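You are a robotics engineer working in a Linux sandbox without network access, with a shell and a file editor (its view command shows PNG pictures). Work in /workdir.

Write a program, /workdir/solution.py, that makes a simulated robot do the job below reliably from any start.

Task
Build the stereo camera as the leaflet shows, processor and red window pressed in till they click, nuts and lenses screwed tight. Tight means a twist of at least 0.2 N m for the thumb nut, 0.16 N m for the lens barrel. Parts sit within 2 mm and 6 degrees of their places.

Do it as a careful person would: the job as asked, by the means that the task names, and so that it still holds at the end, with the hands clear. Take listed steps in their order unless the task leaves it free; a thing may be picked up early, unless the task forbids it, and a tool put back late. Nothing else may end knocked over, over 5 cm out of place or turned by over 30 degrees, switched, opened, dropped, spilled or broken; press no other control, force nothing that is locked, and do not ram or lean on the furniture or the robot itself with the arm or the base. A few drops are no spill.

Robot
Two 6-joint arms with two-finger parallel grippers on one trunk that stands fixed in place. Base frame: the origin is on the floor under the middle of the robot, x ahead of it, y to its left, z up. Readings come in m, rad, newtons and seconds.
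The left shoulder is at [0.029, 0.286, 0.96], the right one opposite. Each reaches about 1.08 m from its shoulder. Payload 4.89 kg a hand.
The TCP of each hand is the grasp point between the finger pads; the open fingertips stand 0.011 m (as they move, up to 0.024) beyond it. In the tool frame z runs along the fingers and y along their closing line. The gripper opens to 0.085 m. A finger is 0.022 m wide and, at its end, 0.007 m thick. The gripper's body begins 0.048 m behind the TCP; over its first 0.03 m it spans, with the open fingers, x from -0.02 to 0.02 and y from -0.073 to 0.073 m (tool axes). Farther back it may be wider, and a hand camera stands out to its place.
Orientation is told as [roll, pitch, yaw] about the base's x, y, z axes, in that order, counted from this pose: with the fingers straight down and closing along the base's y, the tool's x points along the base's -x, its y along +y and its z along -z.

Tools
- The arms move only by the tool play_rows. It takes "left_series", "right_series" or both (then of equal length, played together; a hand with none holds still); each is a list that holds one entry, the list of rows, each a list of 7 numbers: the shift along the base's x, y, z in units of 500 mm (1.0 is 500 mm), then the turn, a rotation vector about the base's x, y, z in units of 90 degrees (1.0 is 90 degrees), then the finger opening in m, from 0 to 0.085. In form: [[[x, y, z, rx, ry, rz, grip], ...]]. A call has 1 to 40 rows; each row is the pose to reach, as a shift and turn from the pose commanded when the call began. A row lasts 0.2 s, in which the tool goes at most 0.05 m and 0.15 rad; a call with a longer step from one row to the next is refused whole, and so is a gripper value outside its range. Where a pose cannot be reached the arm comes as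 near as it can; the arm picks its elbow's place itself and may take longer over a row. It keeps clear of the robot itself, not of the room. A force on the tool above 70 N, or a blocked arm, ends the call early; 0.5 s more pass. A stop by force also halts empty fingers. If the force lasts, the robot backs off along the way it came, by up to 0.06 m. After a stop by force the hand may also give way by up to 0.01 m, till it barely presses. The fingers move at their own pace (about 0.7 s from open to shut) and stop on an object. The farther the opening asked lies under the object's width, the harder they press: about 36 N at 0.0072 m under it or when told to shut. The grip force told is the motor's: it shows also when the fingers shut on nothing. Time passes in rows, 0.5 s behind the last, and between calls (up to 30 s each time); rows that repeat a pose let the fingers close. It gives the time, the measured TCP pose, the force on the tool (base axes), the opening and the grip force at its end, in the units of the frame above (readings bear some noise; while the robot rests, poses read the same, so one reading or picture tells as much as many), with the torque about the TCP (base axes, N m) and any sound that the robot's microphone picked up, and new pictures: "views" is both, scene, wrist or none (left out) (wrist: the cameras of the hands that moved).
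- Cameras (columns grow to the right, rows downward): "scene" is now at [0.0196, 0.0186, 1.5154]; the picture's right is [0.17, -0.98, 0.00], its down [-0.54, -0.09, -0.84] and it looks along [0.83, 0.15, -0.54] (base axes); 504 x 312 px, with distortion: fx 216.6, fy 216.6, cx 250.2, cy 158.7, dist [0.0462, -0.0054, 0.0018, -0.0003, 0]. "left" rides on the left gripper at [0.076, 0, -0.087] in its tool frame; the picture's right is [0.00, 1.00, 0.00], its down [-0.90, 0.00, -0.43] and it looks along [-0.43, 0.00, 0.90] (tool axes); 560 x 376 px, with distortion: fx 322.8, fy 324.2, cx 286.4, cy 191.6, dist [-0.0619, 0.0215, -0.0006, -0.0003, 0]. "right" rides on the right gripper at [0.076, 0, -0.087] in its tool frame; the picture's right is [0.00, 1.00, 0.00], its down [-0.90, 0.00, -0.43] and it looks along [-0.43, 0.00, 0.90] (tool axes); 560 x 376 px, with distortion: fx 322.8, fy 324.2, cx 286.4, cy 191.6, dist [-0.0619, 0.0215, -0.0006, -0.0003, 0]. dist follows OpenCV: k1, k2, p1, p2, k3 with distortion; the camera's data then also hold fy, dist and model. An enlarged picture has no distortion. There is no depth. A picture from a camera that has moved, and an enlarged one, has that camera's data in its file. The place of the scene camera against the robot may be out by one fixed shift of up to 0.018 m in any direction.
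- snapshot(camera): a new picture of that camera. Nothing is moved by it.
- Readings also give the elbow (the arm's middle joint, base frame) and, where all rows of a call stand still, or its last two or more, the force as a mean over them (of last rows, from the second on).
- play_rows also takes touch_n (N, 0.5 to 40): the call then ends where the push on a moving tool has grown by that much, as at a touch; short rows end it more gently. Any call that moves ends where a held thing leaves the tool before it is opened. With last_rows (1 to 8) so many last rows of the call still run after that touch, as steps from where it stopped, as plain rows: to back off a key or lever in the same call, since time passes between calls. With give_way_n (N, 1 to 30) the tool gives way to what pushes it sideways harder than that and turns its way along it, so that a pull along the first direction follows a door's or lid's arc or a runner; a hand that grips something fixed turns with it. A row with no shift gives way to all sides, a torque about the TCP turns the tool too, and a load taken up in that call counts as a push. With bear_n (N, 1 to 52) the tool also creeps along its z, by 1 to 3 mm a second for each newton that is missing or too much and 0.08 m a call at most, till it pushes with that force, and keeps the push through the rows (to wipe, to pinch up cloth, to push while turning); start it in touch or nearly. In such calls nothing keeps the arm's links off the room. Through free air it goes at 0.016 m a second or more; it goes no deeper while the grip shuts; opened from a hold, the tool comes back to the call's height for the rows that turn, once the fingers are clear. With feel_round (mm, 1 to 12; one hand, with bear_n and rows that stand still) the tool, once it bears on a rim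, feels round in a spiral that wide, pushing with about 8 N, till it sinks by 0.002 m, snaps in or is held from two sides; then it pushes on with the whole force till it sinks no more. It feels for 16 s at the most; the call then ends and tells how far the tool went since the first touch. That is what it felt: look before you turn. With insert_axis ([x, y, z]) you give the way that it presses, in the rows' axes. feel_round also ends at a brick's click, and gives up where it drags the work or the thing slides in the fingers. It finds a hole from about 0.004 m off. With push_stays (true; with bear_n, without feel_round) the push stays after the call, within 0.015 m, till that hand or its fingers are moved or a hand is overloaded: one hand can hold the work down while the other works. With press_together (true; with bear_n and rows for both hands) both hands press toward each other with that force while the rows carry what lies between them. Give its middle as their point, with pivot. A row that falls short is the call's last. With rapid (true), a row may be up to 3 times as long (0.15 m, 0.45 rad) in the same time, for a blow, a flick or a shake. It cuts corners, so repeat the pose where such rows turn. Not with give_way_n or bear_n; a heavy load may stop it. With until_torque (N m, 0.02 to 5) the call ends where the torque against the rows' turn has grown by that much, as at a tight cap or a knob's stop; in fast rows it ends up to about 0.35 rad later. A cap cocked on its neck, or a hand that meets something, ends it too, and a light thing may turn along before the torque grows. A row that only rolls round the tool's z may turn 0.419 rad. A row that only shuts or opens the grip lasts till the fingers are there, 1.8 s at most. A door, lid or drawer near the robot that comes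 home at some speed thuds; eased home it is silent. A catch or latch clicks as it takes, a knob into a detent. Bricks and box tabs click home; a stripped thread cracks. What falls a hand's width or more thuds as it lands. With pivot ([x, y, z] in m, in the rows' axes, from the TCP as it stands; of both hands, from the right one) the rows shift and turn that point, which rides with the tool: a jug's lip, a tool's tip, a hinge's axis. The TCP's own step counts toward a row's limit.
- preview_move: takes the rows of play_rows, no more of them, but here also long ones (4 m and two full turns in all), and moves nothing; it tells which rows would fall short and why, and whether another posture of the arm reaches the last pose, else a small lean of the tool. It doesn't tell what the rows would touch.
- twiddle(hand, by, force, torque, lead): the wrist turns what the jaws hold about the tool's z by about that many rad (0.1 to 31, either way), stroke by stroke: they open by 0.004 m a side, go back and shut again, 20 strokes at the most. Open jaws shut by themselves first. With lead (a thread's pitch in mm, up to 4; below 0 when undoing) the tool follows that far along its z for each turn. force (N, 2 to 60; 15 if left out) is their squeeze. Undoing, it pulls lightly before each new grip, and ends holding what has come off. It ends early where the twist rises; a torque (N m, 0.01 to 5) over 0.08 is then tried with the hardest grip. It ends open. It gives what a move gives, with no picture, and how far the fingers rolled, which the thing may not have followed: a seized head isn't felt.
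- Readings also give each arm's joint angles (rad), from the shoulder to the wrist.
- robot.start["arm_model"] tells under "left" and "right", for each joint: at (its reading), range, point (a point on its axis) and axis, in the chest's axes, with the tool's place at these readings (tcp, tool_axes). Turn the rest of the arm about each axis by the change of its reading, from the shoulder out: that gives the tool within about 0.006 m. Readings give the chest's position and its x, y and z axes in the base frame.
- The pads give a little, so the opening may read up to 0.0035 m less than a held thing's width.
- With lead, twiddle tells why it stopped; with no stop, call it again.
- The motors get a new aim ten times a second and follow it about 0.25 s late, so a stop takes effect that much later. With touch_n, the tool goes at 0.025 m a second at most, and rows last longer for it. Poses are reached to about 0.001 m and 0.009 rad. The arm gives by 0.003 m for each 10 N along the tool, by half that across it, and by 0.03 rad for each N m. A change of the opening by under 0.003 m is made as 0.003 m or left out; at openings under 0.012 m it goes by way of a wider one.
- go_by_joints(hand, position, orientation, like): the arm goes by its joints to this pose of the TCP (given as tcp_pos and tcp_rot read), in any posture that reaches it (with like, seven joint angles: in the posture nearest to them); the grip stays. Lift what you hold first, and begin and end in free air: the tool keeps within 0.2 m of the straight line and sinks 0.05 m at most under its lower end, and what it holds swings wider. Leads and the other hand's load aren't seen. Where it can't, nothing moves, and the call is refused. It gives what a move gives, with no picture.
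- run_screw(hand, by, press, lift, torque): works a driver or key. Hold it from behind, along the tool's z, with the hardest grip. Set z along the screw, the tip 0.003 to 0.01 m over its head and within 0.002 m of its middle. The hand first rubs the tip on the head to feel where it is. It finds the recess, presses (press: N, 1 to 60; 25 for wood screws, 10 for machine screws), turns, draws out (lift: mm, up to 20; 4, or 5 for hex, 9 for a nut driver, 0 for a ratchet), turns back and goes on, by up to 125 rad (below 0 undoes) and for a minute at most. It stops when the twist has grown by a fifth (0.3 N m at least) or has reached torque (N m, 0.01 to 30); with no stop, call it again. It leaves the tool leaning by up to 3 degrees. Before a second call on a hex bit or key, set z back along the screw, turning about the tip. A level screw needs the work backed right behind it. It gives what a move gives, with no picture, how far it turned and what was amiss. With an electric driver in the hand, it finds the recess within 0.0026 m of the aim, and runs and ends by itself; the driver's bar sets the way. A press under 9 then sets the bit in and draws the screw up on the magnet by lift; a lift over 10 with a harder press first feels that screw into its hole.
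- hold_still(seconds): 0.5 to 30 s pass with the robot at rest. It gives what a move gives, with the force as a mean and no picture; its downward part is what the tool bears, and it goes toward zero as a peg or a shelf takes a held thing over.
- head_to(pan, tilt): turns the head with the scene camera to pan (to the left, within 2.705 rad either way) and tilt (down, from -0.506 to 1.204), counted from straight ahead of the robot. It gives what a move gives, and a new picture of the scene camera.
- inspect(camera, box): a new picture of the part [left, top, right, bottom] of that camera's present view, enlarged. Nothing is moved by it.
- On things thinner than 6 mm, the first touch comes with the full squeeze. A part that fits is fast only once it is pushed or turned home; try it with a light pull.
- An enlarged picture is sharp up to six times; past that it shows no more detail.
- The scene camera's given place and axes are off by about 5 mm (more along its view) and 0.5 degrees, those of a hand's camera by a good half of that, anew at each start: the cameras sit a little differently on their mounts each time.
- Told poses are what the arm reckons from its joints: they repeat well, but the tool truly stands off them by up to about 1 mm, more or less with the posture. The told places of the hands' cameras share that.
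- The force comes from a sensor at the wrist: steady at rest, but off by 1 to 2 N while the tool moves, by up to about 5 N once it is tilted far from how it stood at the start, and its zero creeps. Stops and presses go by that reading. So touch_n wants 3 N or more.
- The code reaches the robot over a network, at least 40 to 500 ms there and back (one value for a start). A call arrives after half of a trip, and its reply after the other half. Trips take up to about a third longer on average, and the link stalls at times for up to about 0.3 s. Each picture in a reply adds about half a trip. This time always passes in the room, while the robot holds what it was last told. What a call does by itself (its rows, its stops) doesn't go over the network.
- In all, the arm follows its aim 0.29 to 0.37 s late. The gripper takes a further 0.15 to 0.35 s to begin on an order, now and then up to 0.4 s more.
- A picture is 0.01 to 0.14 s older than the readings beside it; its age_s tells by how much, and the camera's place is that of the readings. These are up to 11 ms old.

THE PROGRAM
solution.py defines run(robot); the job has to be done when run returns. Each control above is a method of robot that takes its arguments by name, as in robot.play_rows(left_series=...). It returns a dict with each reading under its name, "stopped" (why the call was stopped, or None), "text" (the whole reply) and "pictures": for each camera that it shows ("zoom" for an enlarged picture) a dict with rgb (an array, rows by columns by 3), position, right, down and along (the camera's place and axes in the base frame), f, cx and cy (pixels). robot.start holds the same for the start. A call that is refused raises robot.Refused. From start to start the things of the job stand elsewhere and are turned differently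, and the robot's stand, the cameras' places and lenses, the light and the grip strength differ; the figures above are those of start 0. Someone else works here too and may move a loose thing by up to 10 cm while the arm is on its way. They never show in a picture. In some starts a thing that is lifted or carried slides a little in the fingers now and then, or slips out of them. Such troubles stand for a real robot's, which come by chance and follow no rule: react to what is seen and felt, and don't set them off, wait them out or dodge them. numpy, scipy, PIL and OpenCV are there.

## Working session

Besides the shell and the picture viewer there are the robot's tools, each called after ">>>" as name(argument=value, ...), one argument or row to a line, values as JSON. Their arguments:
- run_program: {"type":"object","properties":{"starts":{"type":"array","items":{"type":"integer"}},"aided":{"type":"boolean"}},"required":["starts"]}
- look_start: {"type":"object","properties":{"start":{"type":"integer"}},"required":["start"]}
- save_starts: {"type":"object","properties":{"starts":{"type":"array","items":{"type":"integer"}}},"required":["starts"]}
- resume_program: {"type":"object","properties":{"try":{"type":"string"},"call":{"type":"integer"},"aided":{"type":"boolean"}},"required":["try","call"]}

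Start 0 reads:
t: 0.0
left_tcp_pos: [0.6541, 0.1447, 0.9932]
left_tcp_rot: [0.0, 0.0, 0.0]
left_wrist_force: [0.0, 0.0, 0.0]
left_ft_torque: [0.0, 0.0, 0.0]
left_opening: 0.0851
left_finger_force: 0.2
left_joint angles: [0.227, 0.403, 0.0, 1.468, 1.871, 1.571, 0.227]
left_elbow: [0.2209, 0.3759, 1.351]
right_tcp_pos: [0.5559, -0.2835, 0.9863]
right_tcp_rot: [0.0, 0.002, -0.002]
right_wrist_force: [0.0, 0.0, 0.0]
right_ft_torque: [0.0, 0.0, 0.0]
right_opening: 0.0851
right_finger_force: 0.0
right_joint angles: [0.005, 0.087, 0.0, 1.89, 1.976, 1.571, 0.007]
right_elbow: [0.0969, -0.413, 1.3832]
chest position: [0.0001, 0.0001, 0.9599]
chest axes: [[1.0, -0.0004, 0.0], [0.0004, 1.0, 0.0], [0.0, 0.0, 1.0]]
head pan, tilt: [0.175, 0.574]
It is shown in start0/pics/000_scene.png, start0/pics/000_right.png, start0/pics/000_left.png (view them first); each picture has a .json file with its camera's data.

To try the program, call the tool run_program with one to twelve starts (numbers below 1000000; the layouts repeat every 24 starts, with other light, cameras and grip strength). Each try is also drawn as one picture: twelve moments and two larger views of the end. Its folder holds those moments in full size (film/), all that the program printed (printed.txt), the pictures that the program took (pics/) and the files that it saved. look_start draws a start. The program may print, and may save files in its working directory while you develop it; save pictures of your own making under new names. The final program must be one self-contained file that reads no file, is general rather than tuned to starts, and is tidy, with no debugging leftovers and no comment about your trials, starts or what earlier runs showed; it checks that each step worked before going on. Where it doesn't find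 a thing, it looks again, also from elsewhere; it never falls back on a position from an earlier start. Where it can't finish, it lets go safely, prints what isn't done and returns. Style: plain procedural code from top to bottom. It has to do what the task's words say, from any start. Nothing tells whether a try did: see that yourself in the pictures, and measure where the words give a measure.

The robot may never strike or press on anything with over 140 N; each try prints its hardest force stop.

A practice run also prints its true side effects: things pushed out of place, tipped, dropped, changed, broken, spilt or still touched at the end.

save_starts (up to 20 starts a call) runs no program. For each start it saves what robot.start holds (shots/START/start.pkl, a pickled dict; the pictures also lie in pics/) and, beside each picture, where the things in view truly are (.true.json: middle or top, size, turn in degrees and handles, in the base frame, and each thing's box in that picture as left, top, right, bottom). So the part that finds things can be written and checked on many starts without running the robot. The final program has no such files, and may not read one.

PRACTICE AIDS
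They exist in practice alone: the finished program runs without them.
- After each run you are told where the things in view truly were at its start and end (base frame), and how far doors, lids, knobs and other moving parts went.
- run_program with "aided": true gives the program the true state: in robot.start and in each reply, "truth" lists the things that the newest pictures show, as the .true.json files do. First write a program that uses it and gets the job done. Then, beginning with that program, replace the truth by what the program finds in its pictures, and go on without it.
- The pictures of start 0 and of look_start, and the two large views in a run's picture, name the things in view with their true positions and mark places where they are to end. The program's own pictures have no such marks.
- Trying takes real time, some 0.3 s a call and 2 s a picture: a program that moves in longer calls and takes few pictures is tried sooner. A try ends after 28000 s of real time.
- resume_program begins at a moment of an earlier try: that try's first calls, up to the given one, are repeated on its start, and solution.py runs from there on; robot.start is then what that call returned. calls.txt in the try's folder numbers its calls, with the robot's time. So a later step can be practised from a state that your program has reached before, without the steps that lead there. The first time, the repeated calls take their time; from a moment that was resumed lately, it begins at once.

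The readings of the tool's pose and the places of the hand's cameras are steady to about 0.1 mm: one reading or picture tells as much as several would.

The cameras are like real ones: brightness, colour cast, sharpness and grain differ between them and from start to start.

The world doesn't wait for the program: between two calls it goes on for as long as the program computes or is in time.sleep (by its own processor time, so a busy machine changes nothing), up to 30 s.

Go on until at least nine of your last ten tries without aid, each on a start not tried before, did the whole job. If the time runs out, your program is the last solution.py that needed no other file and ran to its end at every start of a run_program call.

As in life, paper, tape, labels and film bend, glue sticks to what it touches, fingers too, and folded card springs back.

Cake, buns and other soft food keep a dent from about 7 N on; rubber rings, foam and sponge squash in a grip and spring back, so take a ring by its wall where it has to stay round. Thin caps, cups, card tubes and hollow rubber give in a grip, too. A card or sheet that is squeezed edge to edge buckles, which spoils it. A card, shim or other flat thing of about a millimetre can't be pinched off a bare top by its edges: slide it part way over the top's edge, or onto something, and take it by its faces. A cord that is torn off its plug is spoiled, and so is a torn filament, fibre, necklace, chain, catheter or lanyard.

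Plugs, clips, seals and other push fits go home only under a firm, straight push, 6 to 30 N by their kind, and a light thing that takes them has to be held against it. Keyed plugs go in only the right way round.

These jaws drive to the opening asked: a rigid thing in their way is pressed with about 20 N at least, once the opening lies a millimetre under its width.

```bash
cd /workdir; ls -laR . | head -60; cat start0/pics/*.json; nproc; free -g; python3 -c "import cv2, scipy, numpy; print(cv2.__version__, scipy.__version__, numpy.__version__)"
```

```text
.:
total 16
drwxr-xr-x  4 agent agent 4096 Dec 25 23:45 .
drwxr-xr-x 22 root  root  4096 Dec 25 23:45 ..
drwxr-xr-x  2 agent agent 4096 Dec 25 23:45 pics
drwxr-xr-x  3 agent agent 4096 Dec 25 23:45 start0

./pics:
total 8
drwxr-xr-x 2 agent agent 4096 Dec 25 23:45 .
drwxr-xr-x 4 agent agent 4096 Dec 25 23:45 ..

./start0:
total 12
drwxr-xr-x 3 agent agent 4096 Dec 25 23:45 .
drwxr-xr-x 4 agent agent 4096 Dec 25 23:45 ..
drwxr-xr-x 2 agent agent 4096 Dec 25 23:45 pics

./start0/pics:
total 808
drwxr-xr-x 2 agent agent   4096 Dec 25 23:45 .
drwxr-xr-x 3 agent agent   4096 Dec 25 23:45 ..
-rw-r--r-- 1 agent agent    275 Jan  1  1970 000_left.json
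-rw-r--r-- 1 agent agent 304673 Jan  1  1970 000_left.png
-rw-r--r-- 1 agent agent    277 Jan  1  1970 000_right.json
-rw-r--r-- 1 agent agent 258337 Jan  1  1970 000_right.png
-rw-r--r-- 1 agent agent    275 Jan  1  1970 000_scene.json
-rw-r--r-- 1 agent agent 236769 Jan  1  1970 000_scene.png
{"position": [0.5781, 0.1454, 1.0799], "right": [0.0025, 1.0, 0.0001], "down": [0.9029, -0.0024, 0.4298], "along": [0.4298, -0.001, -0.9029], "f": 322.8, "cx": 286.4, "cy": 191.6, "fy": 324.2, "dist": [-0.0619, 0.0215, -0.0006, -0.0003, 0], "model": "radial", "age_s": 0.086}{"position": [0.4795, -0.2835, 1.0733], "right": [0.0046, 1.0, 0.0002], "down": [0.9035, -0.0041, 0.4285], "along": [0.4285, -0.0018, -0.9035], "f": 322.8, "cx": 286.4, "cy": 191.6, "fy": 324.2, "dist": [-0.0619, 0.0215, -0.0006, -0.0003, 0], "model": "radial", "age_s": 0.112}{"position": [0.0196, 0.0186, 1.5154], "right": [0.173, -0.9849, 0.0], "down": [-0.5354, -0.094, -0.8394], "along": [0.8267, 0.1452, -0.5436], "f": 216.6, "cx": 250.2, "cy": 158.7, "fy": 216.6, "dist": [0.0462, -0.0054, 0.0018, -0.0003, 0], "model": "radial", "age_s": 0.089}2
               total        used        free      shared  buff/cache   available
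Mem:               3           0           3           0           0           3
Swap:              0           0           0
4.12.0 1.16.1 2.3.5
```

View /workdir/start0/pics/000_scene.png

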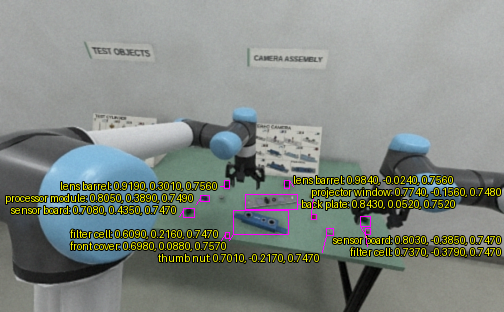

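View /workdir/start0/pics/000_right.png

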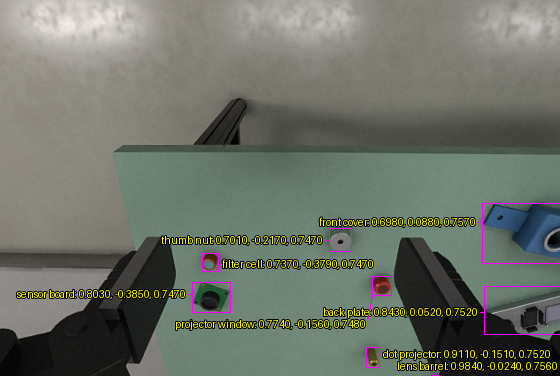

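View /workdir/start0/pics/000_left.png

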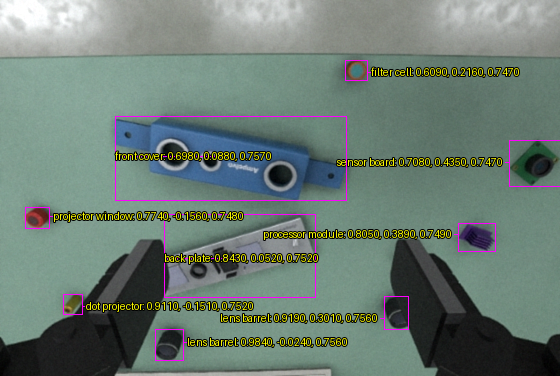

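>>> save_starts(
  starts=[0,1,2,3,4,5,6,7,8,9,10,11],
)

```text
shots/0: start.pkl, pics/000_scene.true.json, pics/000_right.true.json, pics/000_left.true.json
shots/1: start.pkl, pics/000_scene.true.json, pics/000_right.true.json, pics/000_left.true.json
shots/2: start.pkl, pics/000_scene.true.json, pics/000_right.true.json, pics/000_left.true.json
shots/3: start.pkl, pics/000_scene.true.json, pics/000_right.true.json, pics/000_left.true.json
shots/4: start.pkl, pics/000_scene.true.json, pics/000_right.true.json, pics/000_left.true.json
shots/5: start.pkl, pics/000_scene.true.json, pics/000_right.true.json, pics/000_left.true.json
shots/6: start.pkl, pics/000_scene.true.json, pics/000_right.true.json, pics/000_left.true.json
shots/7: start.pkl, pics/000_scene.true.json, pics/000_right.true.json, pics/000_left.true.json
shots/8: start.pkl, pics/000_scene.true.json, pics/000_right.true.json, pics/000_left.true.json
shots/9: start.pkl, pics/000_scene.true.json, pics/000_right.true.json, pics/000_left.true.json
shots/10: start.pkl, pics/000_scene.true.json, pics/000_right.true.json, pics/000_left.true.json
shots/11: start.pkl, pics/000_scene.true.json, pics/000_right.true.json, pics/000_left.true.json
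```

>>> look_start(
  start=1,
)

```text
t: 0.0
left_tcp_pos: [0.5784, 0.1515, 1.0832]
left_tcp_rot: [0.0, 0.0, 0.0]
left_wrist_force: [0.0, 0.0, 0.0]
left_ft_torque: [0.0, 0.0, 0.0]
left_opening: 0.0851
left_finger_force: 0.0
left_joint angles: [0.246, 0.188, 0.0, 1.515, 1.703, 1.571, 0.246]
left_elbow: [0.1359, 0.394, 1.377]
right_tcp_pos: [0.5637, -0.3447, 1.0307]
right_tcp_rot: [0.0, 0.0, 0.0]
right_wrist_force: [0.0, 0.0, 0.0]
right_ft_torque: [0.0, 0.0, 0.0]
right_opening: 0.0851
right_finger_force: 0.1
right_joint angles: [-0.117, 0.037, 0.0, 1.824, 1.861, 1.571, -0.117]
right_elbow: [0.0761, -0.415, 1.3849]
chest position: [0.0, 0.0001, 0.9601]
chest axes: [[1.0, 0.0, 0.0], [0.0, 1.0, 0.0], [0.0, 0.0, 1.0]]
head pan, tilt: [0.044, 0.654]
pictures: runs/002_start1/pics/000_scene.png, runs/002_start1/pics/000_right.png, runs/002_start1/pics/000_left.png
```

```bash
cd /workdir; ls -R shots/0 runs; for f in shots/0/pics/*.true.json; do echo $f; cat $f; echo; done; python3 -c "
import pickle
s=pickle.load(open('shots/0/start.pkl','rb'))
for k,v in s.items():
    if k!='pictures': print(k,v)
print({k:(list(v.keys())) for k,v in s['pictures'].items()})
"
```

```text
runs:
002_start1

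runs/002_start1:
pics

runs/002_start1/pics:
000_left.json
000_left.png
000_right.json
000_right.png
000_scene.json
000_scene.png

shots/0:
pics
start.pkl

shots/0/pics:
000_left.json
000_left.png
000_left.true.json
000_right.json
000_right.png
000_right.true.json
000_scene.json
000_scene.png
000_scene.true.json
shots/0/pics/000_left.true.json
{"time_s": 0.0, "things": [{"name": "back plate", "centre": [0.843, 0.052, 0.752], "size": [0.258, 0.058, 0.024], "yaw": -71.0, "tilt": 0, "foot_top_z": [0.74, 0.764], "box": [164, 214, 315, 297]}, {"name": "sensor board", "centre": [0.708, 0.435, 0.747], "size": [0.041, 0.041, 0.014], "yaw": 56.0, "tilt": 0, "foot_top_z": [0.74, 0.754], "box": [509, 140, 560, 186]}, {"name": "filter cell", "centre": [0.609, 0.216, 0.747], "size": [0.018, 0.018, 0.014], "yaw": 58.0, "tilt": 0, "foot_top_z": [0.74, 0.754], "box": [345, 60, 367, 80]}, {"name": "sensor board", "centre": [0.803, -0.385, 0.747], "size": [0.041, 0.041, 0.014], "yaw": -24.0, "tilt": 0, "foot_top_z": [0.74, 0.754]}, {"name": "filter cell", "centre": [0.737, -0.379, 0.747], "size": [0.018, 0.018, 0.014], "yaw": -157.0, "tilt": 0, "foot_top_z": [0.74, 0.754]}, {"name": "dot projector", "centre": [0.911, -0.151, 0.752], "size": [0.014, 0.014, 0.024], "yaw": -105.0, "tilt": 0, "foot_top_z": [0.74, 0.764], "box": [63, 294, 82, 314]}, {"name": "front cover", "centre": [0.698, 0.088, 0.757], "size": [0.254, 0.054, 0.035], "yaw": -102.0, "tilt": 0, "foot_top_z": [0.74, 0.775], "box": [115, 116, 346, 200]}, {"name": "processor module", "centre": [0.805, 0.389, 0.749], "size": [0.022, 0.038, 0.019], "yaw": 160.0, "tilt": 0, "foot_top_z": [0.74, 0.759], "box": [458, 223, 495, 251]}, {"name": "thumb nut", "centre": [0.701, -0.217, 0.747], "size": [0.026, 0.026, 0.015], "yaw": -169.0,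 "tilt": 0, "foot_top_z": [0.74, 0.755]}, {"name": "projector window", "centre": [0.774, -0.156, 0.748], "size": [0.022, 0.022, 0.016], "yaw": 9.0, "tilt": 0, "foot_top_z": [0.74, 0.756], "box": [25, 207, 49, 228]}, {"name": "lens barrel", "centre": [0.919, 0.301, 0.756], "size": [0.033, 0.033, 0.033], "yaw": -31.0, "tilt": 0, "foot_top_z": [0.74, 0.773], "box": [384, 296, 408, 329]}, {"name": "lens barrel", "centre": [0.984, -0.024, 0.756], "size": [0.033, 0.033, 0.033], "yaw": 130.0, "tilt": 0, "foot_top_z": [0.74, 0.773], "box": [155, 329, 183, 360]}]}
shots/0/pics/000_right.true.json
{"time_s": 0.0, "things": [{"name": "back plate", "centre": [0.843, 0.052, 0.752], "size": [0.258, 0.058, 0.024], "yaw": -71.0, "tilt": 0, "foot_top_z": [0.74, 0.764], "box": [484, 286, 575, 334]}, {"name": "sensor board", "centre": [0.708, 0.435, 0.747], "size": [0.041, 0.041, 0.014], "yaw": 56.0, "tilt": 0, "foot_top_z": [0.74, 0.754]}, {"name": "filter cell", "centre": [0.609, 0.216, 0.747], "size": [0.018, 0.018, 0.014], "yaw": 58.0, "tilt": 0, "foot_top_z": [0.74, 0.754]}, {"name": "sensor board", "centre": [0.803, -0.385, 0.747], "size": [0.041, 0.041, 0.014], "yaw": -24.0, "tilt": 0, "foot_top_z": [0.74, 0.754], "box": [192, 282, 230, 312]}, {"name": "filter cell", "centre": [0.737, -0.379, 0.747], "size": [0.018, 0.018, 0.014], "yaw": -157.0, "tilt": 0, "foot_top_z": [0.74, 0.754], "box": [202, 253, 218, 271]}, {"name": "dot projector", "centre": [0.911, -0.151, 0.752], "size": [0.014, 0.014, 0.024], "yaw": -105.0, "tilt": 0, "foot_top_z": [0.74, 0.764], "box": [366, 347, 379, 367]}, {"name": "front cover", "centre": [0.698, 0.088, 0.757], "size": [0.254, 0.054, 0.035], "yaw": -102.0, "tilt": 0, "foot_top_z": [0.74, 0.775], "box": [482, 203, 576, 263]}, {"name": "processor module",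 "centre": [0.805, 0.389, 0.749], "size": [0.022, 0.038, 0.019], "yaw": 160.0, "tilt": 0, "foot_top_z": [0.74, 0.759]}, {"name": "thumb nut", "centre": [0.701, -0.217, 0.747], "size": [0.026, 0.026, 0.015], "yaw": -169.0, "tilt": 0, "foot_top_z": [0.74, 0.755], "box": [329, 228, 351, 251]}, {"name": "projector window", "centre": [0.774, -0.156, 0.748], "size": [0.022, 0.022, 0.016], "yaw": 9.0, "tilt": 0, "foot_top_z": [0.74, 0.756], "box": [372, 276, 391, 295]}, {"name": "lens barrel", "centre": [0.919, 0.301, 0.756], "size": [0.033, 0.033, 0.033], "yaw": -31.0, "tilt": 0, "foot_top_z": [0.74, 0.773]}, {"name": "lens barrel", "centre": [0.984, -0.024, 0.756], "size": [0.033, 0.033, 0.033], "yaw": 130.0, "tilt": 0, "foot_top_z": [0.74, 0.773], "box": [432, 375, 439, 387]}]}
shots/0/pics/000_scene.true.json
{"time_s": 0.0, "things": [{"name": "back plate", "centre": [0.843, 0.052, 0.752], "size": [0.258, 0.058, 0.024], "yaw": -71.0, "tilt": 0, "foot_top_z": [0.74, 0.764], "box": [245, 194, 297, 209]}, {"name": "sensor board", "centre": [0.708, 0.435, 0.747], "size": [0.041, 0.041, 0.014], "yaw": 56.0, "tilt": 0, "foot_top_z": [0.74, 0.754], "box": [183, 208, 194, 217]}, {"name": "filter cell", "centre": [0.609, 0.216, 0.747], "size": [0.018, 0.018, 0.014], "yaw": 58.0, "tilt": 0, "foot_top_z": [0.74, 0.754], "box": [225, 232, 229, 238]}, {"name": "sensor board", "centre": [0.803, -0.385, 0.747], "size": [0.041, 0.041, 0.014], "yaw": -24.0, "tilt": 0, "foot_top_z": [0.74, 0.754], "box": [360, 216, 370, 226]}, {"name": "filter cell", "centre": [0.737, -0.379, 0.747], "size": [0.018, 0.018, 0.014], "yaw": -157.0, "tilt": 0, "foot_top_z": [0.74, 0.754], "box": [365, 228, 370, 234]}, {"name": "dot projector", "centre": [0.911, -0.151, 0.752], "size": [0.014, 0.014, 0.024], "yaw":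 -105.0, "tilt": 0, "foot_top_z": [0.74, 0.764]}, {"name": "front cover", "centre": [0.698, 0.088, 0.757], "size": [0.254, 0.054, 0.035], "yaw": -102.0, "tilt": 0, "foot_top_z": [0.74, 0.775], "box": [233, 210, 288, 234]}, {"name": "processor module", "centre": [0.805, 0.389, 0.749], "size": [0.022, 0.038, 0.019], "yaw": 160.0, "tilt": 0, "foot_top_z": [0.74, 0.759], "box": [200, 195, 209, 201]}, {"name": "thumb nut", "centre": [0.701, -0.217, 0.747], "size": [0.026, 0.026, 0.015], "yaw": -169.0, "tilt": 0, "foot_top_z": [0.74, 0.755], "box": [326, 228, 333, 235]}, {"name": "projector window", "centre": [0.774, -0.156, 0.748], "size": [0.022, 0.022, 0.016], "yaw": 9.0, "tilt": 0, "foot_top_z": [0.74, 0.756], "box": [311, 214, 316, 219]}, {"name": "lens barrel", "centre": [0.919, 0.301, 0.756], "size": [0.033, 0.033, 0.033], "yaw": -31.0, "tilt": 0, "foot_top_z": [0.74, 0.773], "box": [224, 180, 229, 188]}, {"name": "lens barrel", "centre": [0.984, -0.024, 0.756], "size": [0.033, 0.033, 0.033], "yaw": 130.0, "tilt": 0, "foot_top_z": [0.74, 0.773], "box": [284, 180, 289, 188]}]}
stopped None
text t: 0.0
left_tcp_pos: [0.6541, 0.1447, 0.9932]
left_tcp_rot: [0.0, 0.0, 0.0]
left_wrist_force: [0.0, 0.0, 0.0]
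left_ft_torque: [0.0, 0.0, 0.0]
left_opening: 0.0851
left_finger_force: 0.2
left_joint angles: [0.227, 0.403, 0.0, 1.468, 1.871, 1.571, 0.227]
left_elbow: [0.2209, 0.3759, 1.351]
right_tcp_pos: [0.5559, -0.2835, 0.9863]
right_tcp_rot: [0.0, 0.002, -0.002]
right_wrist_force: [0.0, 0.0, 0.0]
right_ft_torque: [0.0, 0.0, 0.0]
right_opening: 0.0851
right_finger_force: 0.0
right_joint angles: [0.005, 0.087, 0.0, 1.89, 1.976, 1.571, 0.007]
right_elbow: [0.0969, -0.413, 1.3832]
chest position: [0.0001, 0.0001, 0.9599]
chest axes: [[1.0, -0.0004, 0.0], [0.0004, 1.0, 0.0], [0.0, 0.0, 1.0]]
head pan, tilt: [0.175, 0.574]
t 0.0
left_tcp_pos [0.6541, 0.1447, 0.9932]
left_tcp_rot [0.0, 0.0, 0.0]
left_wrist_force [0.0, 0.0, 0.0]
left_ft_torque [0.0, 0.0, 0.0]
left_opening 0.0851
left_finger_force 0.2
left_joint angles [0.227, 0.403, 0.0, 1.468, 1.871, 1.571, 0.227]
left_elbow [0.2209, 0.3759, 1.351]
right_tcp_pos [0.5559, -0.2835, 0.9863]
right_tcp_rot [0.0, 0.002, -0.002]
right_wrist_force [0.0, 0.0, 0.0]
right_ft_torque [0.0, 0.0, 0.0]
right_opening 0.0851
right_finger_force 0.0
right_joint angles [0.005, 0.087, 0.0, 1.89, 1.976, 1.571, 0.007]
right_elbow [0.0969, -0.413, 1.3832]
chest position [0.0001, 0.0001, 0.9599]
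chest axes [[1.0, -0.0004, 0.0], [0.0004, 1.0, 0.0], [0.0, 0.0, 1.0]]
head pan, tilt [0.175, 0.574]
arm_model {'left': {'at': [0.22742, 0.40265, 0.0, 1.46817, 1.87047, 1.57062, 0.22742], 'range': [[-2.96706, 2.96706], [-1.65806, 1.95477], [0.0, 0.0], [0.03491, 2.86234], [-1.15192, 4.76475], [-2.96706, 2.96706], [-3.05433, 3.05433]], 'point': [[0.06, 0.42, 0.0], [0.0289, 0.2855, 0.0], [0.0289, 0.2855, 0.0], [0.2207, 0.3756, 0.391], [0.5855, 0.2912, 0.2752], [0.5569, 0.1675, 0.2752], [0.6543, 0.1449, 0.1751]], 'axis': [[0.0, 0.0, -1.0], [0.2254, 0.9743, 0.0], [0.0, 0.0, 0.0], [0.2254, 0.9743, 0.0], [-0.2254, -0.9743, 0.0], [0.9743, -0.2254, -0.0003], [0.0003, 0.0001, 1.0]], 'slides': [False, False, False, False, False, False, False], 'tcp': [0.6542, 0.1449, 0.0331], 'tool_axes': [[-1.0, 0.0, 0.0003], [0.0, 1.0, -0.0001], [-0.0003, -0.0001, -1.0]]}, 'right': {'at': [0.00541, 0.08692, 0.0, 1.88984, 1.97536, 1.5708, 0.00733], 'range': [[-2.96706, 2.96706], [-1.65806, 1.95477], [0.0, 0.0], [0.03491, 2.86234], [-1.15192, 4.76475], [-2.96706, 2.96706], [-3.05433, 3.05433]], 'point': [[0.06, -0.42, 0.0], [0.0593, -0.282, 0.0], [0.0593, -0.282, 0.0], [0.0969, -0.4128, 0.4234], [0.457, -0.4108, 0.2686], [0.4563, -0.2839, 0.2686], [0.5562, -0.2833, 0.1684]], 'axis': [[0.0, 0.0, 1.0], [-0.0054, 1.0, 0.0], [0.0, 0.0, 0.0], [-0.0054, 1.0, 0.0], [0.0054, -1.0, 0.0], [-1.0, -0.0054, 0.0015], [-0.0015, -0.0001, -1.0]], 'slides': [False, False, False, False, False, False, False], 'tcp': [0.556, -0.2833, 0.0264], 'tool_axes': [[-1.0, 0.0019, 0.0015], [0.0019, 1.0, -0.0001], [-0.0015, -0.0001, -1.0]]}}
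{'scene': ['position', 'right', 'down', 'along', 'f', 'cx', 'cy', 'fy', 'dist', 'model', 'age_s', 'rgb'], 'right': ['position', 'right', 'down', 'along', 'f', 'cx', 'cy', 'fy', 'dist', 'model', 'age_s', 'rgb'], 'left': ['position', 'right', 'down', 'along', 'f', 'cx', 'cy', 'fy', 'dist', 'model', 'age_s', 'rgb']}
```

View /workdir/runs/002_start1/pics/000_scene.png

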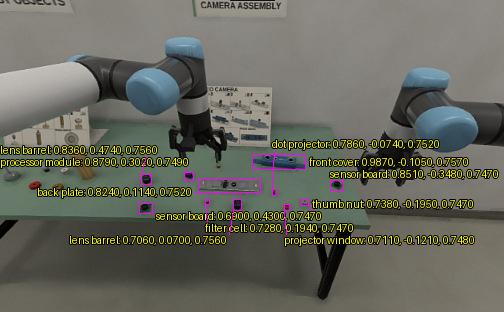

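```bash
cd /workdir; python3 - <<'E'
import json,glob
for s in range(12):
    seen={}
    for c in ['scene','left','right']:
        for t in json.load(open(f'shots/{s}/pics/000_{c}.true.json'))['things']:
            seen[(t['name'],tuple(t['centre']))]=t
    print('start',s,len(seen))
    for k,t in sorted(seen.items()):
        print('   ',t['name'],t['centre'],t['size'],t['yaw'],t['tilt'],t['foot_top_z'], {a:b for a,b in t.items() if a not in ('name','centre','size','yaw','tilt','foot_top_z','box')})
E
```

```text
start 0 12
    back plate [0.843, 0.052, 0.752] [0.258, 0.058, 0.024] -71.0 0 [0.74, 0.764] {}
    dot projector [0.911, -0.151, 0.752] [0.014, 0.014, 0.024] -105.0 0 [0.74, 0.764] {}
    filter cell [0.609, 0.216, 0.747] [0.018, 0.018, 0.014] 58.0 0 [0.74, 0.754] {}
    filter cell [0.737, -0.379, 0.747] [0.018, 0.018, 0.014] -157.0 0 [0.74, 0.754] {}
    front cover [0.698, 0.088, 0.757] [0.254, 0.054, 0.035] -102.0 0 [0.74, 0.775] {}
    lens barrel [0.919, 0.301, 0.756] [0.033, 0.033, 0.033] -31.0 0 [0.74, 0.773] {}
    lens barrel [0.984, -0.024, 0.756] [0.033, 0.033, 0.033] 130.0 0 [0.74, 0.773] {}
    processor module [0.805, 0.389, 0.749] [0.022, 0.038, 0.019] 160.0 0 [0.74, 0.759] {}
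    projector window [0.774, -0.156, 0.748] [0.022, 0.022, 0.016] 9.0 0 [0.74, 0.756] {}
    sensor board [0.708, 0.435, 0.747] [0.041, 0.041, 0.014] 56.0 0 [0.74, 0.754] {}
    sensor board [0.803, -0.385, 0.747] [0.041, 0.041, 0.014] -24.0 0 [0.74, 0.754] {}
    thumb nut [0.701, -0.217, 0.747] [0.026, 0.026, 0.015] -169.0 0 [0.74, 0.755] {}
start 1 13
    back plate [0.824, 0.114, 0.752] [0.258, 0.058, 0.024] -92.0 0 [0.74, 0.764] {}
    dot projector [0.786, -0.074, 0.752] [0.014, 0.014, 0.024] -148.0 0 [0.74, 0.764] {}
    filter cell [0.728, 0.194, 0.747] [0.018, 0.018, 0.014] 159.0 0 [0.74, 0.754] {}
    filter cell [0.951, 0.18, 0.747] [0.018, 0.018, 0.014] -95.0 0 [0.74, 0.754] {}
    front cover [0.987, -0.105, 0.757] [0.254, 0.054, 0.035] 82.0 0 [0.74, 0.775] {}
    lens barrel [0.706, 0.07, 0.756] [0.033, 0.033, 0.033] 74.0 0 [0.74, 0.773] {}
    lens barrel [0.836, 0.474, 0.756] [0.033, 0.033, 0.033] -33.0 0 [0.74, 0.773] {}
    processor module [0.879, 0.302, 0.749] [0.022, 0.038, 0.019] -22.0 0 [0.74, 0.759] {}
    projector window [0.711, -0.121, 0.748] [0.022, 0.022, 0.016] -135.0 0 [0.74, 0.756] {}
    sensor board [0.69, 0.43, 0.747] [0.041, 0.041, 0.014] 9.0 0 [0.74, 0.754] {}
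    sensor board [0.851, -0.348, 0.747] [0.041, 0.041, 0.014] 51.0 0 [0.74, 0.754] {}
    thumb nut [0.738, -0.195, 0.747] [0.026, 0.026, 0.015] -108.0 0 [0.74, 0.755] {}
    thumb nut [1.026, 0.199, 0.747] [0.026, 0.026, 0.015] -89.0 0 [0.74, 0.755] {}
start 2 13
    back plate [0.776, 0.258, 0.752] [0.258, 0.058, 0.024] 79.0 0 [0.74, 0.764] {}
    dot projector [0.726, -0.173, 0.752] [0.014, 0.014, 0.024] -31.0 0 [0.74, 0.764] {}
    filter cell [0.654, 0.175, 0.747] [0.018, 0.018, 0.014] -49.0 0 [0.74, 0.754] {}
    filter cell [0.707, 0.445, 0.747] [0.018, 0.018, 0.014] 59.0 0 [0.74, 0.754] {}
    front cover [0.911, 0.097, 0.757] [0.254, 0.054, 0.035] 88.0 0 [0.74, 0.775] {}
    lens barrel [0.647, 0.048, 0.756] [0.033, 0.033, 0.033] -138.0 0 [0.74, 0.773] {}
    lens barrel [0.92, 0.434, 0.756] [0.033, 0.033, 0.033] -161.0 0 [0.74, 0.773] {}
    processor module [0.857, 0.429, 0.749] [0.022, 0.038, 0.019] -100.0 0 [0.74, 0.759] {}
    projector window [0.711, -0.001, 0.748] [0.022, 0.022, 0.016] -56.0 0 [0.74, 0.756] {}
    sensor board [0.647, -0.24, 0.747] [0.041, 0.041, 0.014] 7.0 0 [0.74, 0.754] {}
    sensor board [0.678, 0.325, 0.747] [0.041, 0.041, 0.014] 118.0 0 [0.74, 0.754] {}
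    thumb nut [0.762, -0.217, 0.747] [0.026, 0.026, 0.015] 82.0 0 [0.74, 0.755] {}
    thumb nut [0.911, 0.327, 0.747] [0.026, 0.026, 0.015] 56.0 0 [0.74, 0.755] {}
start 3 13
    back plate [0.795, 0.145, 0.752] [0.258, 0.058, 0.024] -90.0 0 [0.74, 0.764] {}
    dot projector [0.765, -0.109, 0.752] [0.014, 0.014, 0.024] -92.0 0 [0.74, 0.764] {}
    filter cell [0.711, 0.027, 0.747] [0.018, 0.018, 0.014] -72.0 0 [0.74, 0.754] {}
    filter cell [0.989, 0.306, 0.747] [0.018, 0.018, 0.014] -62.0 0 [0.74, 0.754] {}
    front cover [0.949, 0.121, 0.757] [0.254, 0.054, 0.035] 91.0 0 [0.74, 0.775] {}
    lens barrel [0.747, 0.506, 0.756] [0.033, 0.033, 0.033] 140.0 0 [0.74, 0.773] {}
    lens barrel [0.771, -0.179, 0.756] [0.033, 0.033, 0.033] 130.0 0 [0.74, 0.773] {}
    processor module [0.859, 0.23, 0.749] [0.022, 0.038, 0.019] -12.0 0 [0.74, 0.759] {}
    projector window [0.877, -0.073, 0.748] [0.022, 0.022, 0.016] -173.0 0 [0.74, 0.756] {}
    sensor board [0.677, 0.44, 0.747] [0.041, 0.041, 0.014] 17.0 0 [0.74, 0.754] {}
    sensor board [0.691, 0.167, 0.747] [0.041, 0.041, 0.014] 3.0 0 [0.74, 0.754] {}
    thumb nut [0.679, 0.088, 0.747] [0.026, 0.026, 0.015] -37.0 0 [0.74, 0.755] {}
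    thumb nut [0.763, 0.432, 0.747] [0.026, 0.026, 0.015] -146.0 0 [0.74, 0.755] {}
start 4 13
    back plate [0.798, 0.115, 0.752] [0.258, 0.058, 0.024] -96.0 0 [0.74, 0.764] {}
    dot projector [0.617, 0.035, 0.752] [0.014, 0.014, 0.024] -36.0 0 [0.74, 0.764] {}
    filter cell [0.724, 0.182, 0.747] [0.018, 0.018, 0.014] 113.0 0 [0.74, 0.754] {}
    filter cell [0.892, -0.193, 0.747] [0.018, 0.018, 0.014] -105.0 0 [0.74, 0.754] {}
    front cover [0.919, 0.263, 0.757] [0.254, 0.054, 0.035] 77.0 0 [0.74, 0.775] {}
    lens barrel [0.798, 0.306, 0.756] [0.033, 0.033, 0.033] 54.0 0 [0.74, 0.773] {}
    lens barrel [0.922, 0.01, 0.756] [0.033, 0.033, 0.033] 143.0 0 [0.74, 0.773] {}
    processor module [0.632, 0.467, 0.749] [0.022, 0.038, 0.019] 15.0 0 [0.74, 0.759] {}
    projector window [0.784, -0.105, 0.748] [0.022, 0.022, 0.016] 137.0 0 [0.74, 0.756] {}
    sensor board [0.658, -0.148, 0.747] [0.041, 0.041, 0.014] -152.0 0 [0.74, 0.754] {}
    sensor board [0.689, 0.239, 0.747] [0.041, 0.041, 0.014] 164.0 0 [0.74, 0.754] {}
    thumb nut [0.737, -0.152, 0.747] [0.026, 0.026, 0.015] -162.0 0 [0.74, 0.755] {}
    thumb nut [0.737, 0.302, 0.747] [0.026, 0.026, 0.015] 31.0 0 [0.74, 0.755] {}
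start 5 13
    back plate [0.819, 0.032, 0.752] [0.258, 0.058, 0.024] 104.0 0 [0.74, 0.764] {}
    dot projector [0.705, -0.238, 0.752] [0.014, 0.014, 0.024] -163.0 0 [0.74, 0.764] {}
    filter cell [0.698, -0.11, 0.747] [0.018, 0.018, 0.014] -167.0 0 [0.74, 0.754] {}
    filter cell [0.716, 0.177, 0.747] [0.018, 0.018, 0.014] -149.0 0 [0.74, 0.754] {}
    front cover [0.951, 0.183, 0.757] [0.254, 0.054, 0.035] -102.0 0 [0.74, 0.775] {}
    lens barrel [0.83, 0.372, 0.756] [0.033, 0.033, 0.033] 98.0 0 [0.74, 0.773] {}
    lens barrel [0.837, -0.169, 0.756] [0.033, 0.033, 0.033] -30.0 0 [0.74, 0.773] {}
    processor module [0.659, 0.164, 0.749] [0.022, 0.038, 0.019] 31.0 0 [0.74, 0.759] {}
    projector window [0.653, -0.035, 0.748] [0.022, 0.022, 0.016] 174.0 0 [0.74, 0.756] {}
    sensor board [0.661, 0.078, 0.747] [0.041, 0.041, 0.014] -149.0 0 [0.74, 0.754] {}
    sensor board [0.775, 0.216, 0.747] [0.041, 0.041, 0.014] -73.0 0 [0.74, 0.754] {}
    thumb nut [0.647, 0.236, 0.747] [0.026, 0.026, 0.015] -47.0 0 [0.74, 0.755] {}
    thumb nut [0.801, -0.259, 0.747] [0.026, 0.026, 0.015] -161.0 0 [0.74, 0.755] {}
start 6 13
    back plate [0.783, 0.018, 0.752] [0.258, 0.058, 0.024] -88.0 0 [0.74, 0.764] {}
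    dot projector [0.902, -0.246, 0.752] [0.014, 0.014, 0.024] 157.0 0 [0.74, 0.764] {}
    filter cell [0.64, -0.336, 0.747] [0.018, 0.018, 0.014] -24.0 0 [0.74, 0.754] {}
    filter cell [0.679, -0.034, 0.747] [0.018, 0.018, 0.014] 136.0 0 [0.74, 0.754] {}
    front cover [0.924, 0.094, 0.757] [0.254, 0.054, 0.035] 102.0 0 [0.74, 0.775] {}
    lens barrel [0.748, -0.191, 0.756] [0.033, 0.033, 0.033] -23.0 0 [0.74, 0.773] {}
    lens barrel [0.916, 0.268, 0.756] [0.033, 0.033, 0.033] -84.0 0 [0.74, 0.773] {}
    processor module [0.661, 0.202, 0.749] [0.022, 0.038, 0.019] 20.0 0 [0.74, 0.759] {}
    projector window [0.651, -0.156, 0.748] [0.022, 0.022, 0.016] 137.0 0 [0.74, 0.756] {}
    sensor board [0.651, 0.042, 0.747] [0.041, 0.041, 0.014] 81.0 0 [0.74, 0.754] {}
    sensor board [0.905, -0.154, 0.747] [0.041, 0.041, 0.014] -175.0 0 [0.74, 0.754] {}
    thumb nut [0.683, -0.246, 0.747] [0.026, 0.026, 0.015] 68.0 0 [0.74, 0.755] {}
    thumb nut [0.783, 0.342, 0.747] [0.026, 0.026, 0.015] 54.0 0 [0.74, 0.755] {}
start 7 13
    back plate [0.728, 0.208, 0.752] [0.258, 0.058, 0.024] -179.0 0 [0.74, 0.764] {}
    dot projector [0.713, -0.116, 0.752] [0.014, 0.014, 0.024] -82.0 0 [0.74, 0.764] {}
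    filter cell [0.646, 0.06, 0.747] [0.018, 0.018, 0.014] -109.0 0 [0.74, 0.754] {}
    filter cell [0.74, 0.109, 0.747] [0.018, 0.018, 0.014] 162.0 0 [0.74, 0.754] {}
    front cover [0.915, 0.145, 0.757] [0.254, 0.054, 0.035] -90.0 0 [0.74, 0.775] {}
    lens barrel [0.926, -0.053, 0.756] [0.033, 0.033, 0.033] -30.0 0 [0.74, 0.773] {}
    lens barrel [1.018, 0.104, 0.756] [0.033, 0.033, 0.033] 47.0 0 [0.74, 0.773] {}
    processor module [0.864, 0.31, 0.749] [0.022, 0.038, 0.019] 118.0 0 [0.74, 0.759] {}
    projector window [0.781, -0.162, 0.748] [0.022, 0.022, 0.016] 100.0 0 [0.74, 0.756] {}
    sensor board [0.698, -0.272, 0.747] [0.041, 0.041, 0.014] 66.0 0 [0.74, 0.754] {}
    sensor board [0.738, 0.369, 0.747] [0.041, 0.041, 0.014] -111.0 0 [0.74, 0.754] {}
    thumb nut [0.79, 0.045, 0.747] [0.026, 0.026, 0.015] 95.0 0 [0.74, 0.755] {}
    thumb nut [0.853, 0.099, 0.747] [0.026, 0.026, 0.015] -170.0 0 [0.74, 0.755] {}
start 8 13
    back plate [0.792, 0.06, 0.752] [0.258, 0.058, 0.024] 88.0 0 [0.74, 0.764] {}
    dot projector [0.761, -0.113, 0.752] [0.014, 0.014, 0.024] -24.0 0 [0.74, 0.764] {}
    filter cell [0.782, 0.248, 0.747] [0.018, 0.018, 0.014] -80.0 0 [0.74, 0.754] {}
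    filter cell [0.932, -0.122, 0.747] [0.018, 0.018, 0.014] 160.0 0 [0.74, 0.754] {}
    front cover [0.965, 0.091, 0.757] [0.254, 0.054, 0.035] -69.0 0 [0.74, 0.775] {}
    lens barrel [0.714, -0.063, 0.756] [0.033, 0.033, 0.033] 150.0 0 [0.74, 0.773] {}
    lens barrel [0.77, 0.416, 0.756] [0.033, 0.033, 0.033] 31.0 0 [0.74, 0.773] {}
    processor module [0.897, 0.28, 0.749] [0.022, 0.038, 0.019] 116.0 0 [0.74, 0.759] {}
    projector window [0.818, -0.293, 0.748] [0.022, 0.022, 0.016] 47.0 0 [0.74, 0.756] {}
    sensor board [0.712, 0.049, 0.747] [0.041, 0.041, 0.014] -76.0 0 [0.74, 0.754] {}
    sensor board [0.796, 0.305, 0.747] [0.041, 0.041, 0.014] 91.0 0 [0.74, 0.754] {}
    thumb nut [0.86, 0.164, 0.747] [0.026, 0.026, 0.015] 69.0 0 [0.74, 0.755] {}
    thumb nut [0.873, -0.124, 0.747] [0.026, 0.026, 0.015] -145.0 0 [0.74, 0.755] {}
start 9 13
    back plate [0.741, 0.107, 0.752] [0.258, 0.058, 0.024] 108.0 0 [0.74, 0.764] {}
    dot projector [0.687, -0.168, 0.752] [0.014, 0.014, 0.024] -116.0 0 [0.74, 0.764] {}
    filter cell [0.707, -0.108, 0.747] [0.018, 0.018, 0.014] 146.0 0 [0.74, 0.754] {}
    filter cell [0.762, -0.065, 0.747] [0.018, 0.018, 0.014] 15.0 0 [0.74, 0.754] {}
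    front cover [0.943, 0.31, 0.757] [0.254, 0.054, 0.035] -71.0 0 [0.74, 0.775] {}
    lens barrel [0.727, 0.298, 0.756] [0.033, 0.033, 0.033] 163.0 0 [0.74, 0.773] {}
    lens barrel [0.964, 0.127, 0.756] [0.033, 0.033, 0.033] 47.0 0 [0.74, 0.773] {}
    processor module [0.799, 0.437, 0.749] [0.022, 0.038, 0.019] 163.0 0 [0.74, 0.759] {}
    projector window [0.853, -0.178, 0.748] [0.022, 0.022, 0.016] 58.0 0 [0.74, 0.756] {}
    sensor board [0.658, 0.349, 0.747] [0.041, 0.041, 0.014] 149.0 0 [0.74, 0.754] {}
    sensor board [0.716, -0.256, 0.747] [0.041, 0.041, 0.014] 27.0 0 [0.74, 0.754] {}
    thumb nut [0.634, 0.072, 0.747] [0.026, 0.026, 0.015] 158.0 0 [0.74, 0.755] {}
    thumb nut [0.744, 0.393, 0.747] [0.026, 0.026, 0.015] -108.0 0 [0.74, 0.755] {}
start 10 13
    back plate [0.815, 0.171, 0.752] [0.258, 0.058, 0.024] -79.0 0 [0.74, 0.764] {}
    dot projector [0.762, -0.289, 0.752] [0.014, 0.014, 0.024] -68.0 0 [0.74, 0.764] {}
    filter cell [0.642, 0.025, 0.747] [0.018, 0.018, 0.014] 67.0 0 [0.74, 0.754] {}
    filter cell [0.928, 0.246, 0.747] [0.018, 0.018, 0.014] -26.0 0 [0.74, 0.754] {}
    front cover [0.996, -0.021, 0.757] [0.254, 0.054, 0.035] 92.0 0 [0.74, 0.775] {}
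    lens barrel [0.772, -0.01, 0.756] [0.033, 0.033, 0.033] 162.0 0 [0.74, 0.773] {}
    lens barrel [0.795, 0.458, 0.756] [0.033, 0.033, 0.033] -75.0 0 [0.74, 0.773] {}
    processor module [0.685, 0.128, 0.749] [0.022, 0.038, 0.019] 140.0 0 [0.74, 0.759] {}
    projector window [0.914, 0.018, 0.748] [0.022, 0.022, 0.016] 9.0 0 [0.74, 0.756] {}
    sensor board [0.634, 0.364, 0.747] [0.041, 0.041, 0.014] 169.0 0 [0.74, 0.754] {}
    sensor board [0.919, -0.203, 0.747] [0.041, 0.041, 0.014] -161.0 0 [0.74, 0.754] {}
    thumb nut [0.793, -0.135, 0.747] [0.026, 0.026, 0.015] -124.0 0 [0.74, 0.755] {}
    thumb nut [0.932, 0.161, 0.747] [0.026, 0.026, 0.015] -136.0 0 [0.74, 0.755] {}
start 11 12
    back plate [0.817, 0.009, 0.752] [0.258, 0.058, 0.024] 95.0 0 [0.74, 0.764] {}
    dot projector [0.637, -0.382, 0.752] [0.014, 0.014, 0.024] -58.0 0 [0.74, 0.764] {}
    filter cell [0.632, 0.245, 0.747] [0.018, 0.018, 0.014] 123.0 0 [0.74, 0.754] {}
    filter cell [0.639, -0.307, 0.747] [0.018, 0.018, 0.014] 171.0 0 [0.74, 0.754] {}
    front cover [0.916, -0.102, 0.757] [0.254, 0.054, 0.035] -89.0 0 [0.74, 0.775] {}
    lens barrel [0.788, -0.432, 0.756] [0.033, 0.033, 0.033] 107.0 0 [0.74, 0.773] {}
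    lens barrel [0.855, 0.218, 0.756] [0.033, 0.033, 0.033] 178.0 0 [0.74, 0.773] {}
    processor module [0.718, 0.299, 0.749] [0.022, 0.038, 0.019] -140.0 0 [0.74, 0.759] {}
    sensor board [0.648, 0.089, 0.747] [0.041, 0.041, 0.014] 161.0 0 [0.74, 0.754] {}
    sensor board [0.807, -0.234, 0.747] [0.041, 0.041, 0.014] 165.0 0 [0.74, 0.754] {}
    thumb nut [0.743, -0.066, 0.747] [0.026, 0.026, 0.015] 20.0 0 [0.74, 0.755] {}
    thumb nut [0.773, 0.249, 0.747] [0.026, 0.026, 0.015] -78.0 0 [0.74, 0.755] {}
```

```bash
cd /workdir; python3 - <<'E'
from PIL import Image
ims=[Image.open(f'shots/{s}/pics/000_scene.png') for s in range(12)]
W,H=ims[0].size
m=Image.new('RGB',(W*3,H*4))
for i,im in enumerate(ims): m.paste(im,((i%3)*W,(i//3)*H))
m.save('pics/scenes.png')
E
```

```text
(no output)
```

View /workdir/pics/scenes.png

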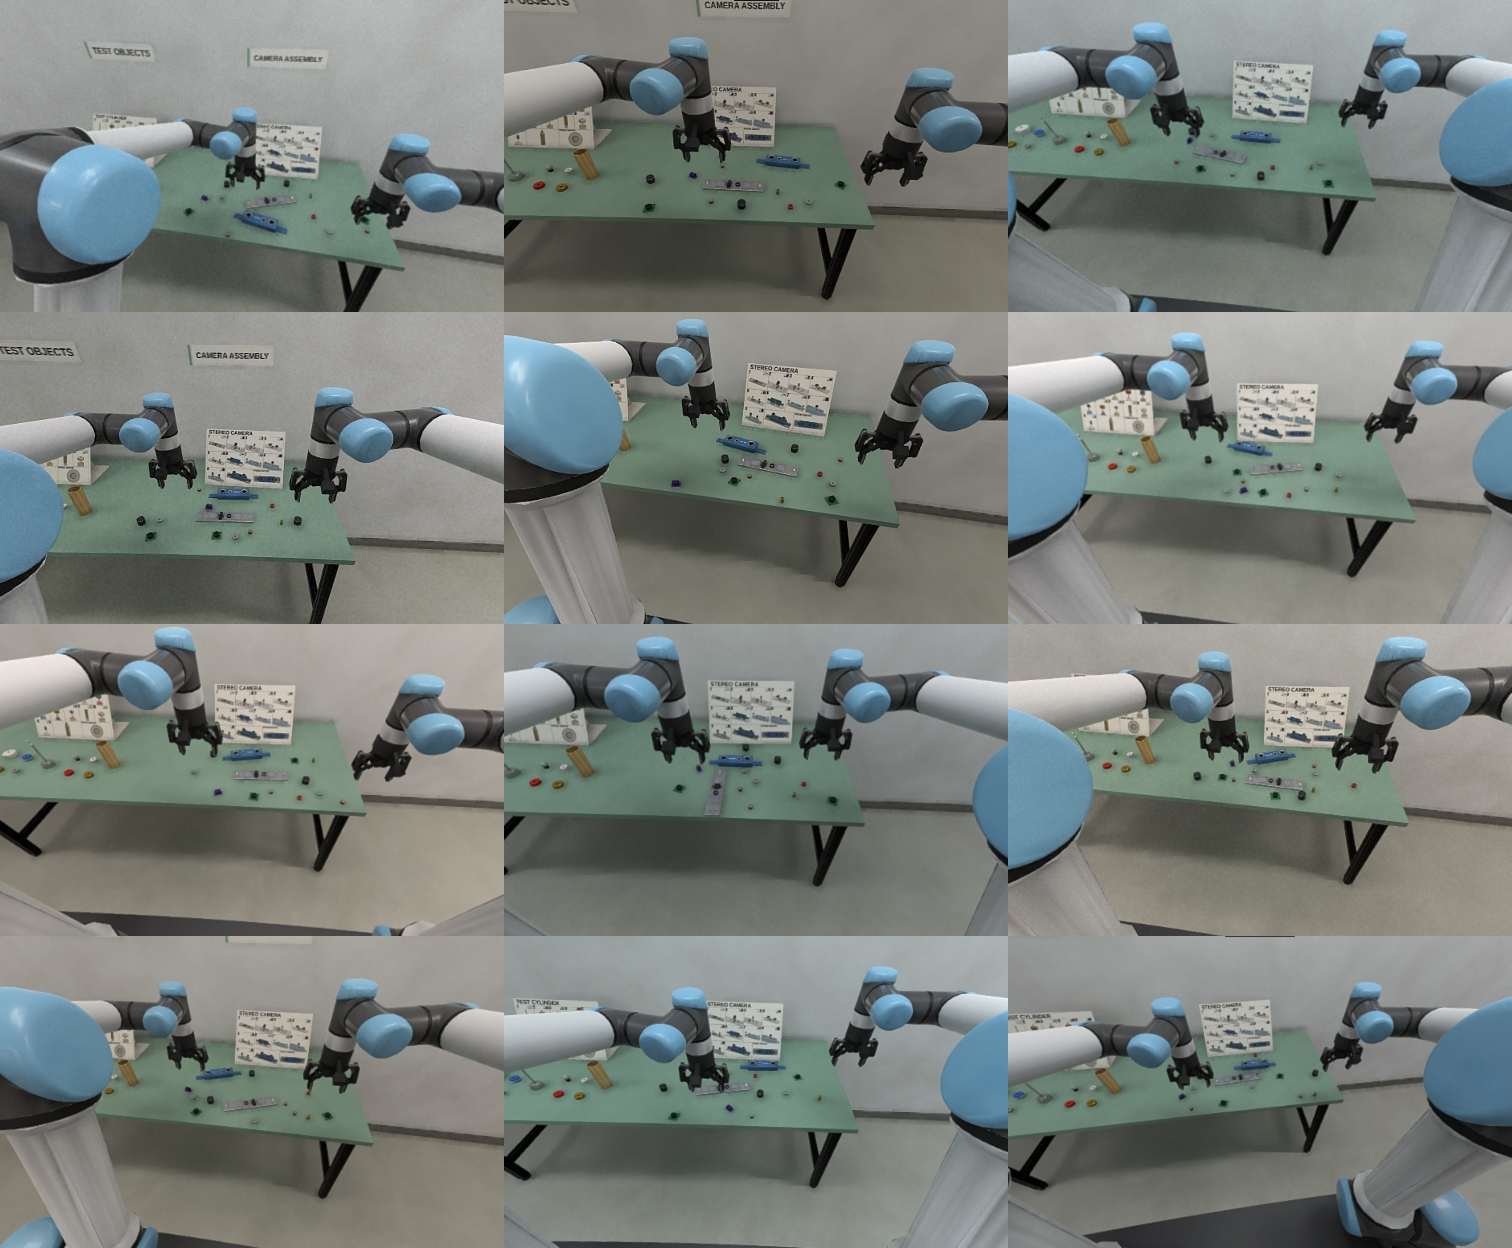

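```bash
cd /workdir; cat > solution.py <<'E'
import numpy as np
from PIL import Image
def run(robot):
    print(robot.start['text'])
    r=robot.inspect(camera='scene',box=[215,52,315,130])
    print(r['text']); print({k:v for k,v in r['pictures']['zoom'].items() if k!='rgb'}, r['pictures']['zoom']['rgb'].shape)
    # left hand up and tilted toward the leaflet
    p=np.array(robot.start['right_tcp_pos'])
    tgt=np.array([0.85,0.0,0.98])
    N=20
    rows=[]
    for i in range(1,N+1):
        s=i/N
        rows.append(list((tgt-p)*s/0.5)+[0,-0.5*s,0,0.085])
    lrows=[[-0.1*i/N,0.3*i/N,0,0,0,0,0.085] for i in range(1,N+1)]
    r=robot.play_rows(right_series=[rows],left_series=[lrows],views='both')
    print(r['text'])
    for b in ([140,0,420,188],[140,188,420,376],[0,0,280,188],[280,0,560,188]):
        r=robot.inspect(camera='right',box=b)
        print(r['text']); print({k:v for k,v in r['pictures']['zoom'].items() if k!='rgb'}, r['pictures']['zoom']['rgb'].shape)
E
```

```text
(no output)
```

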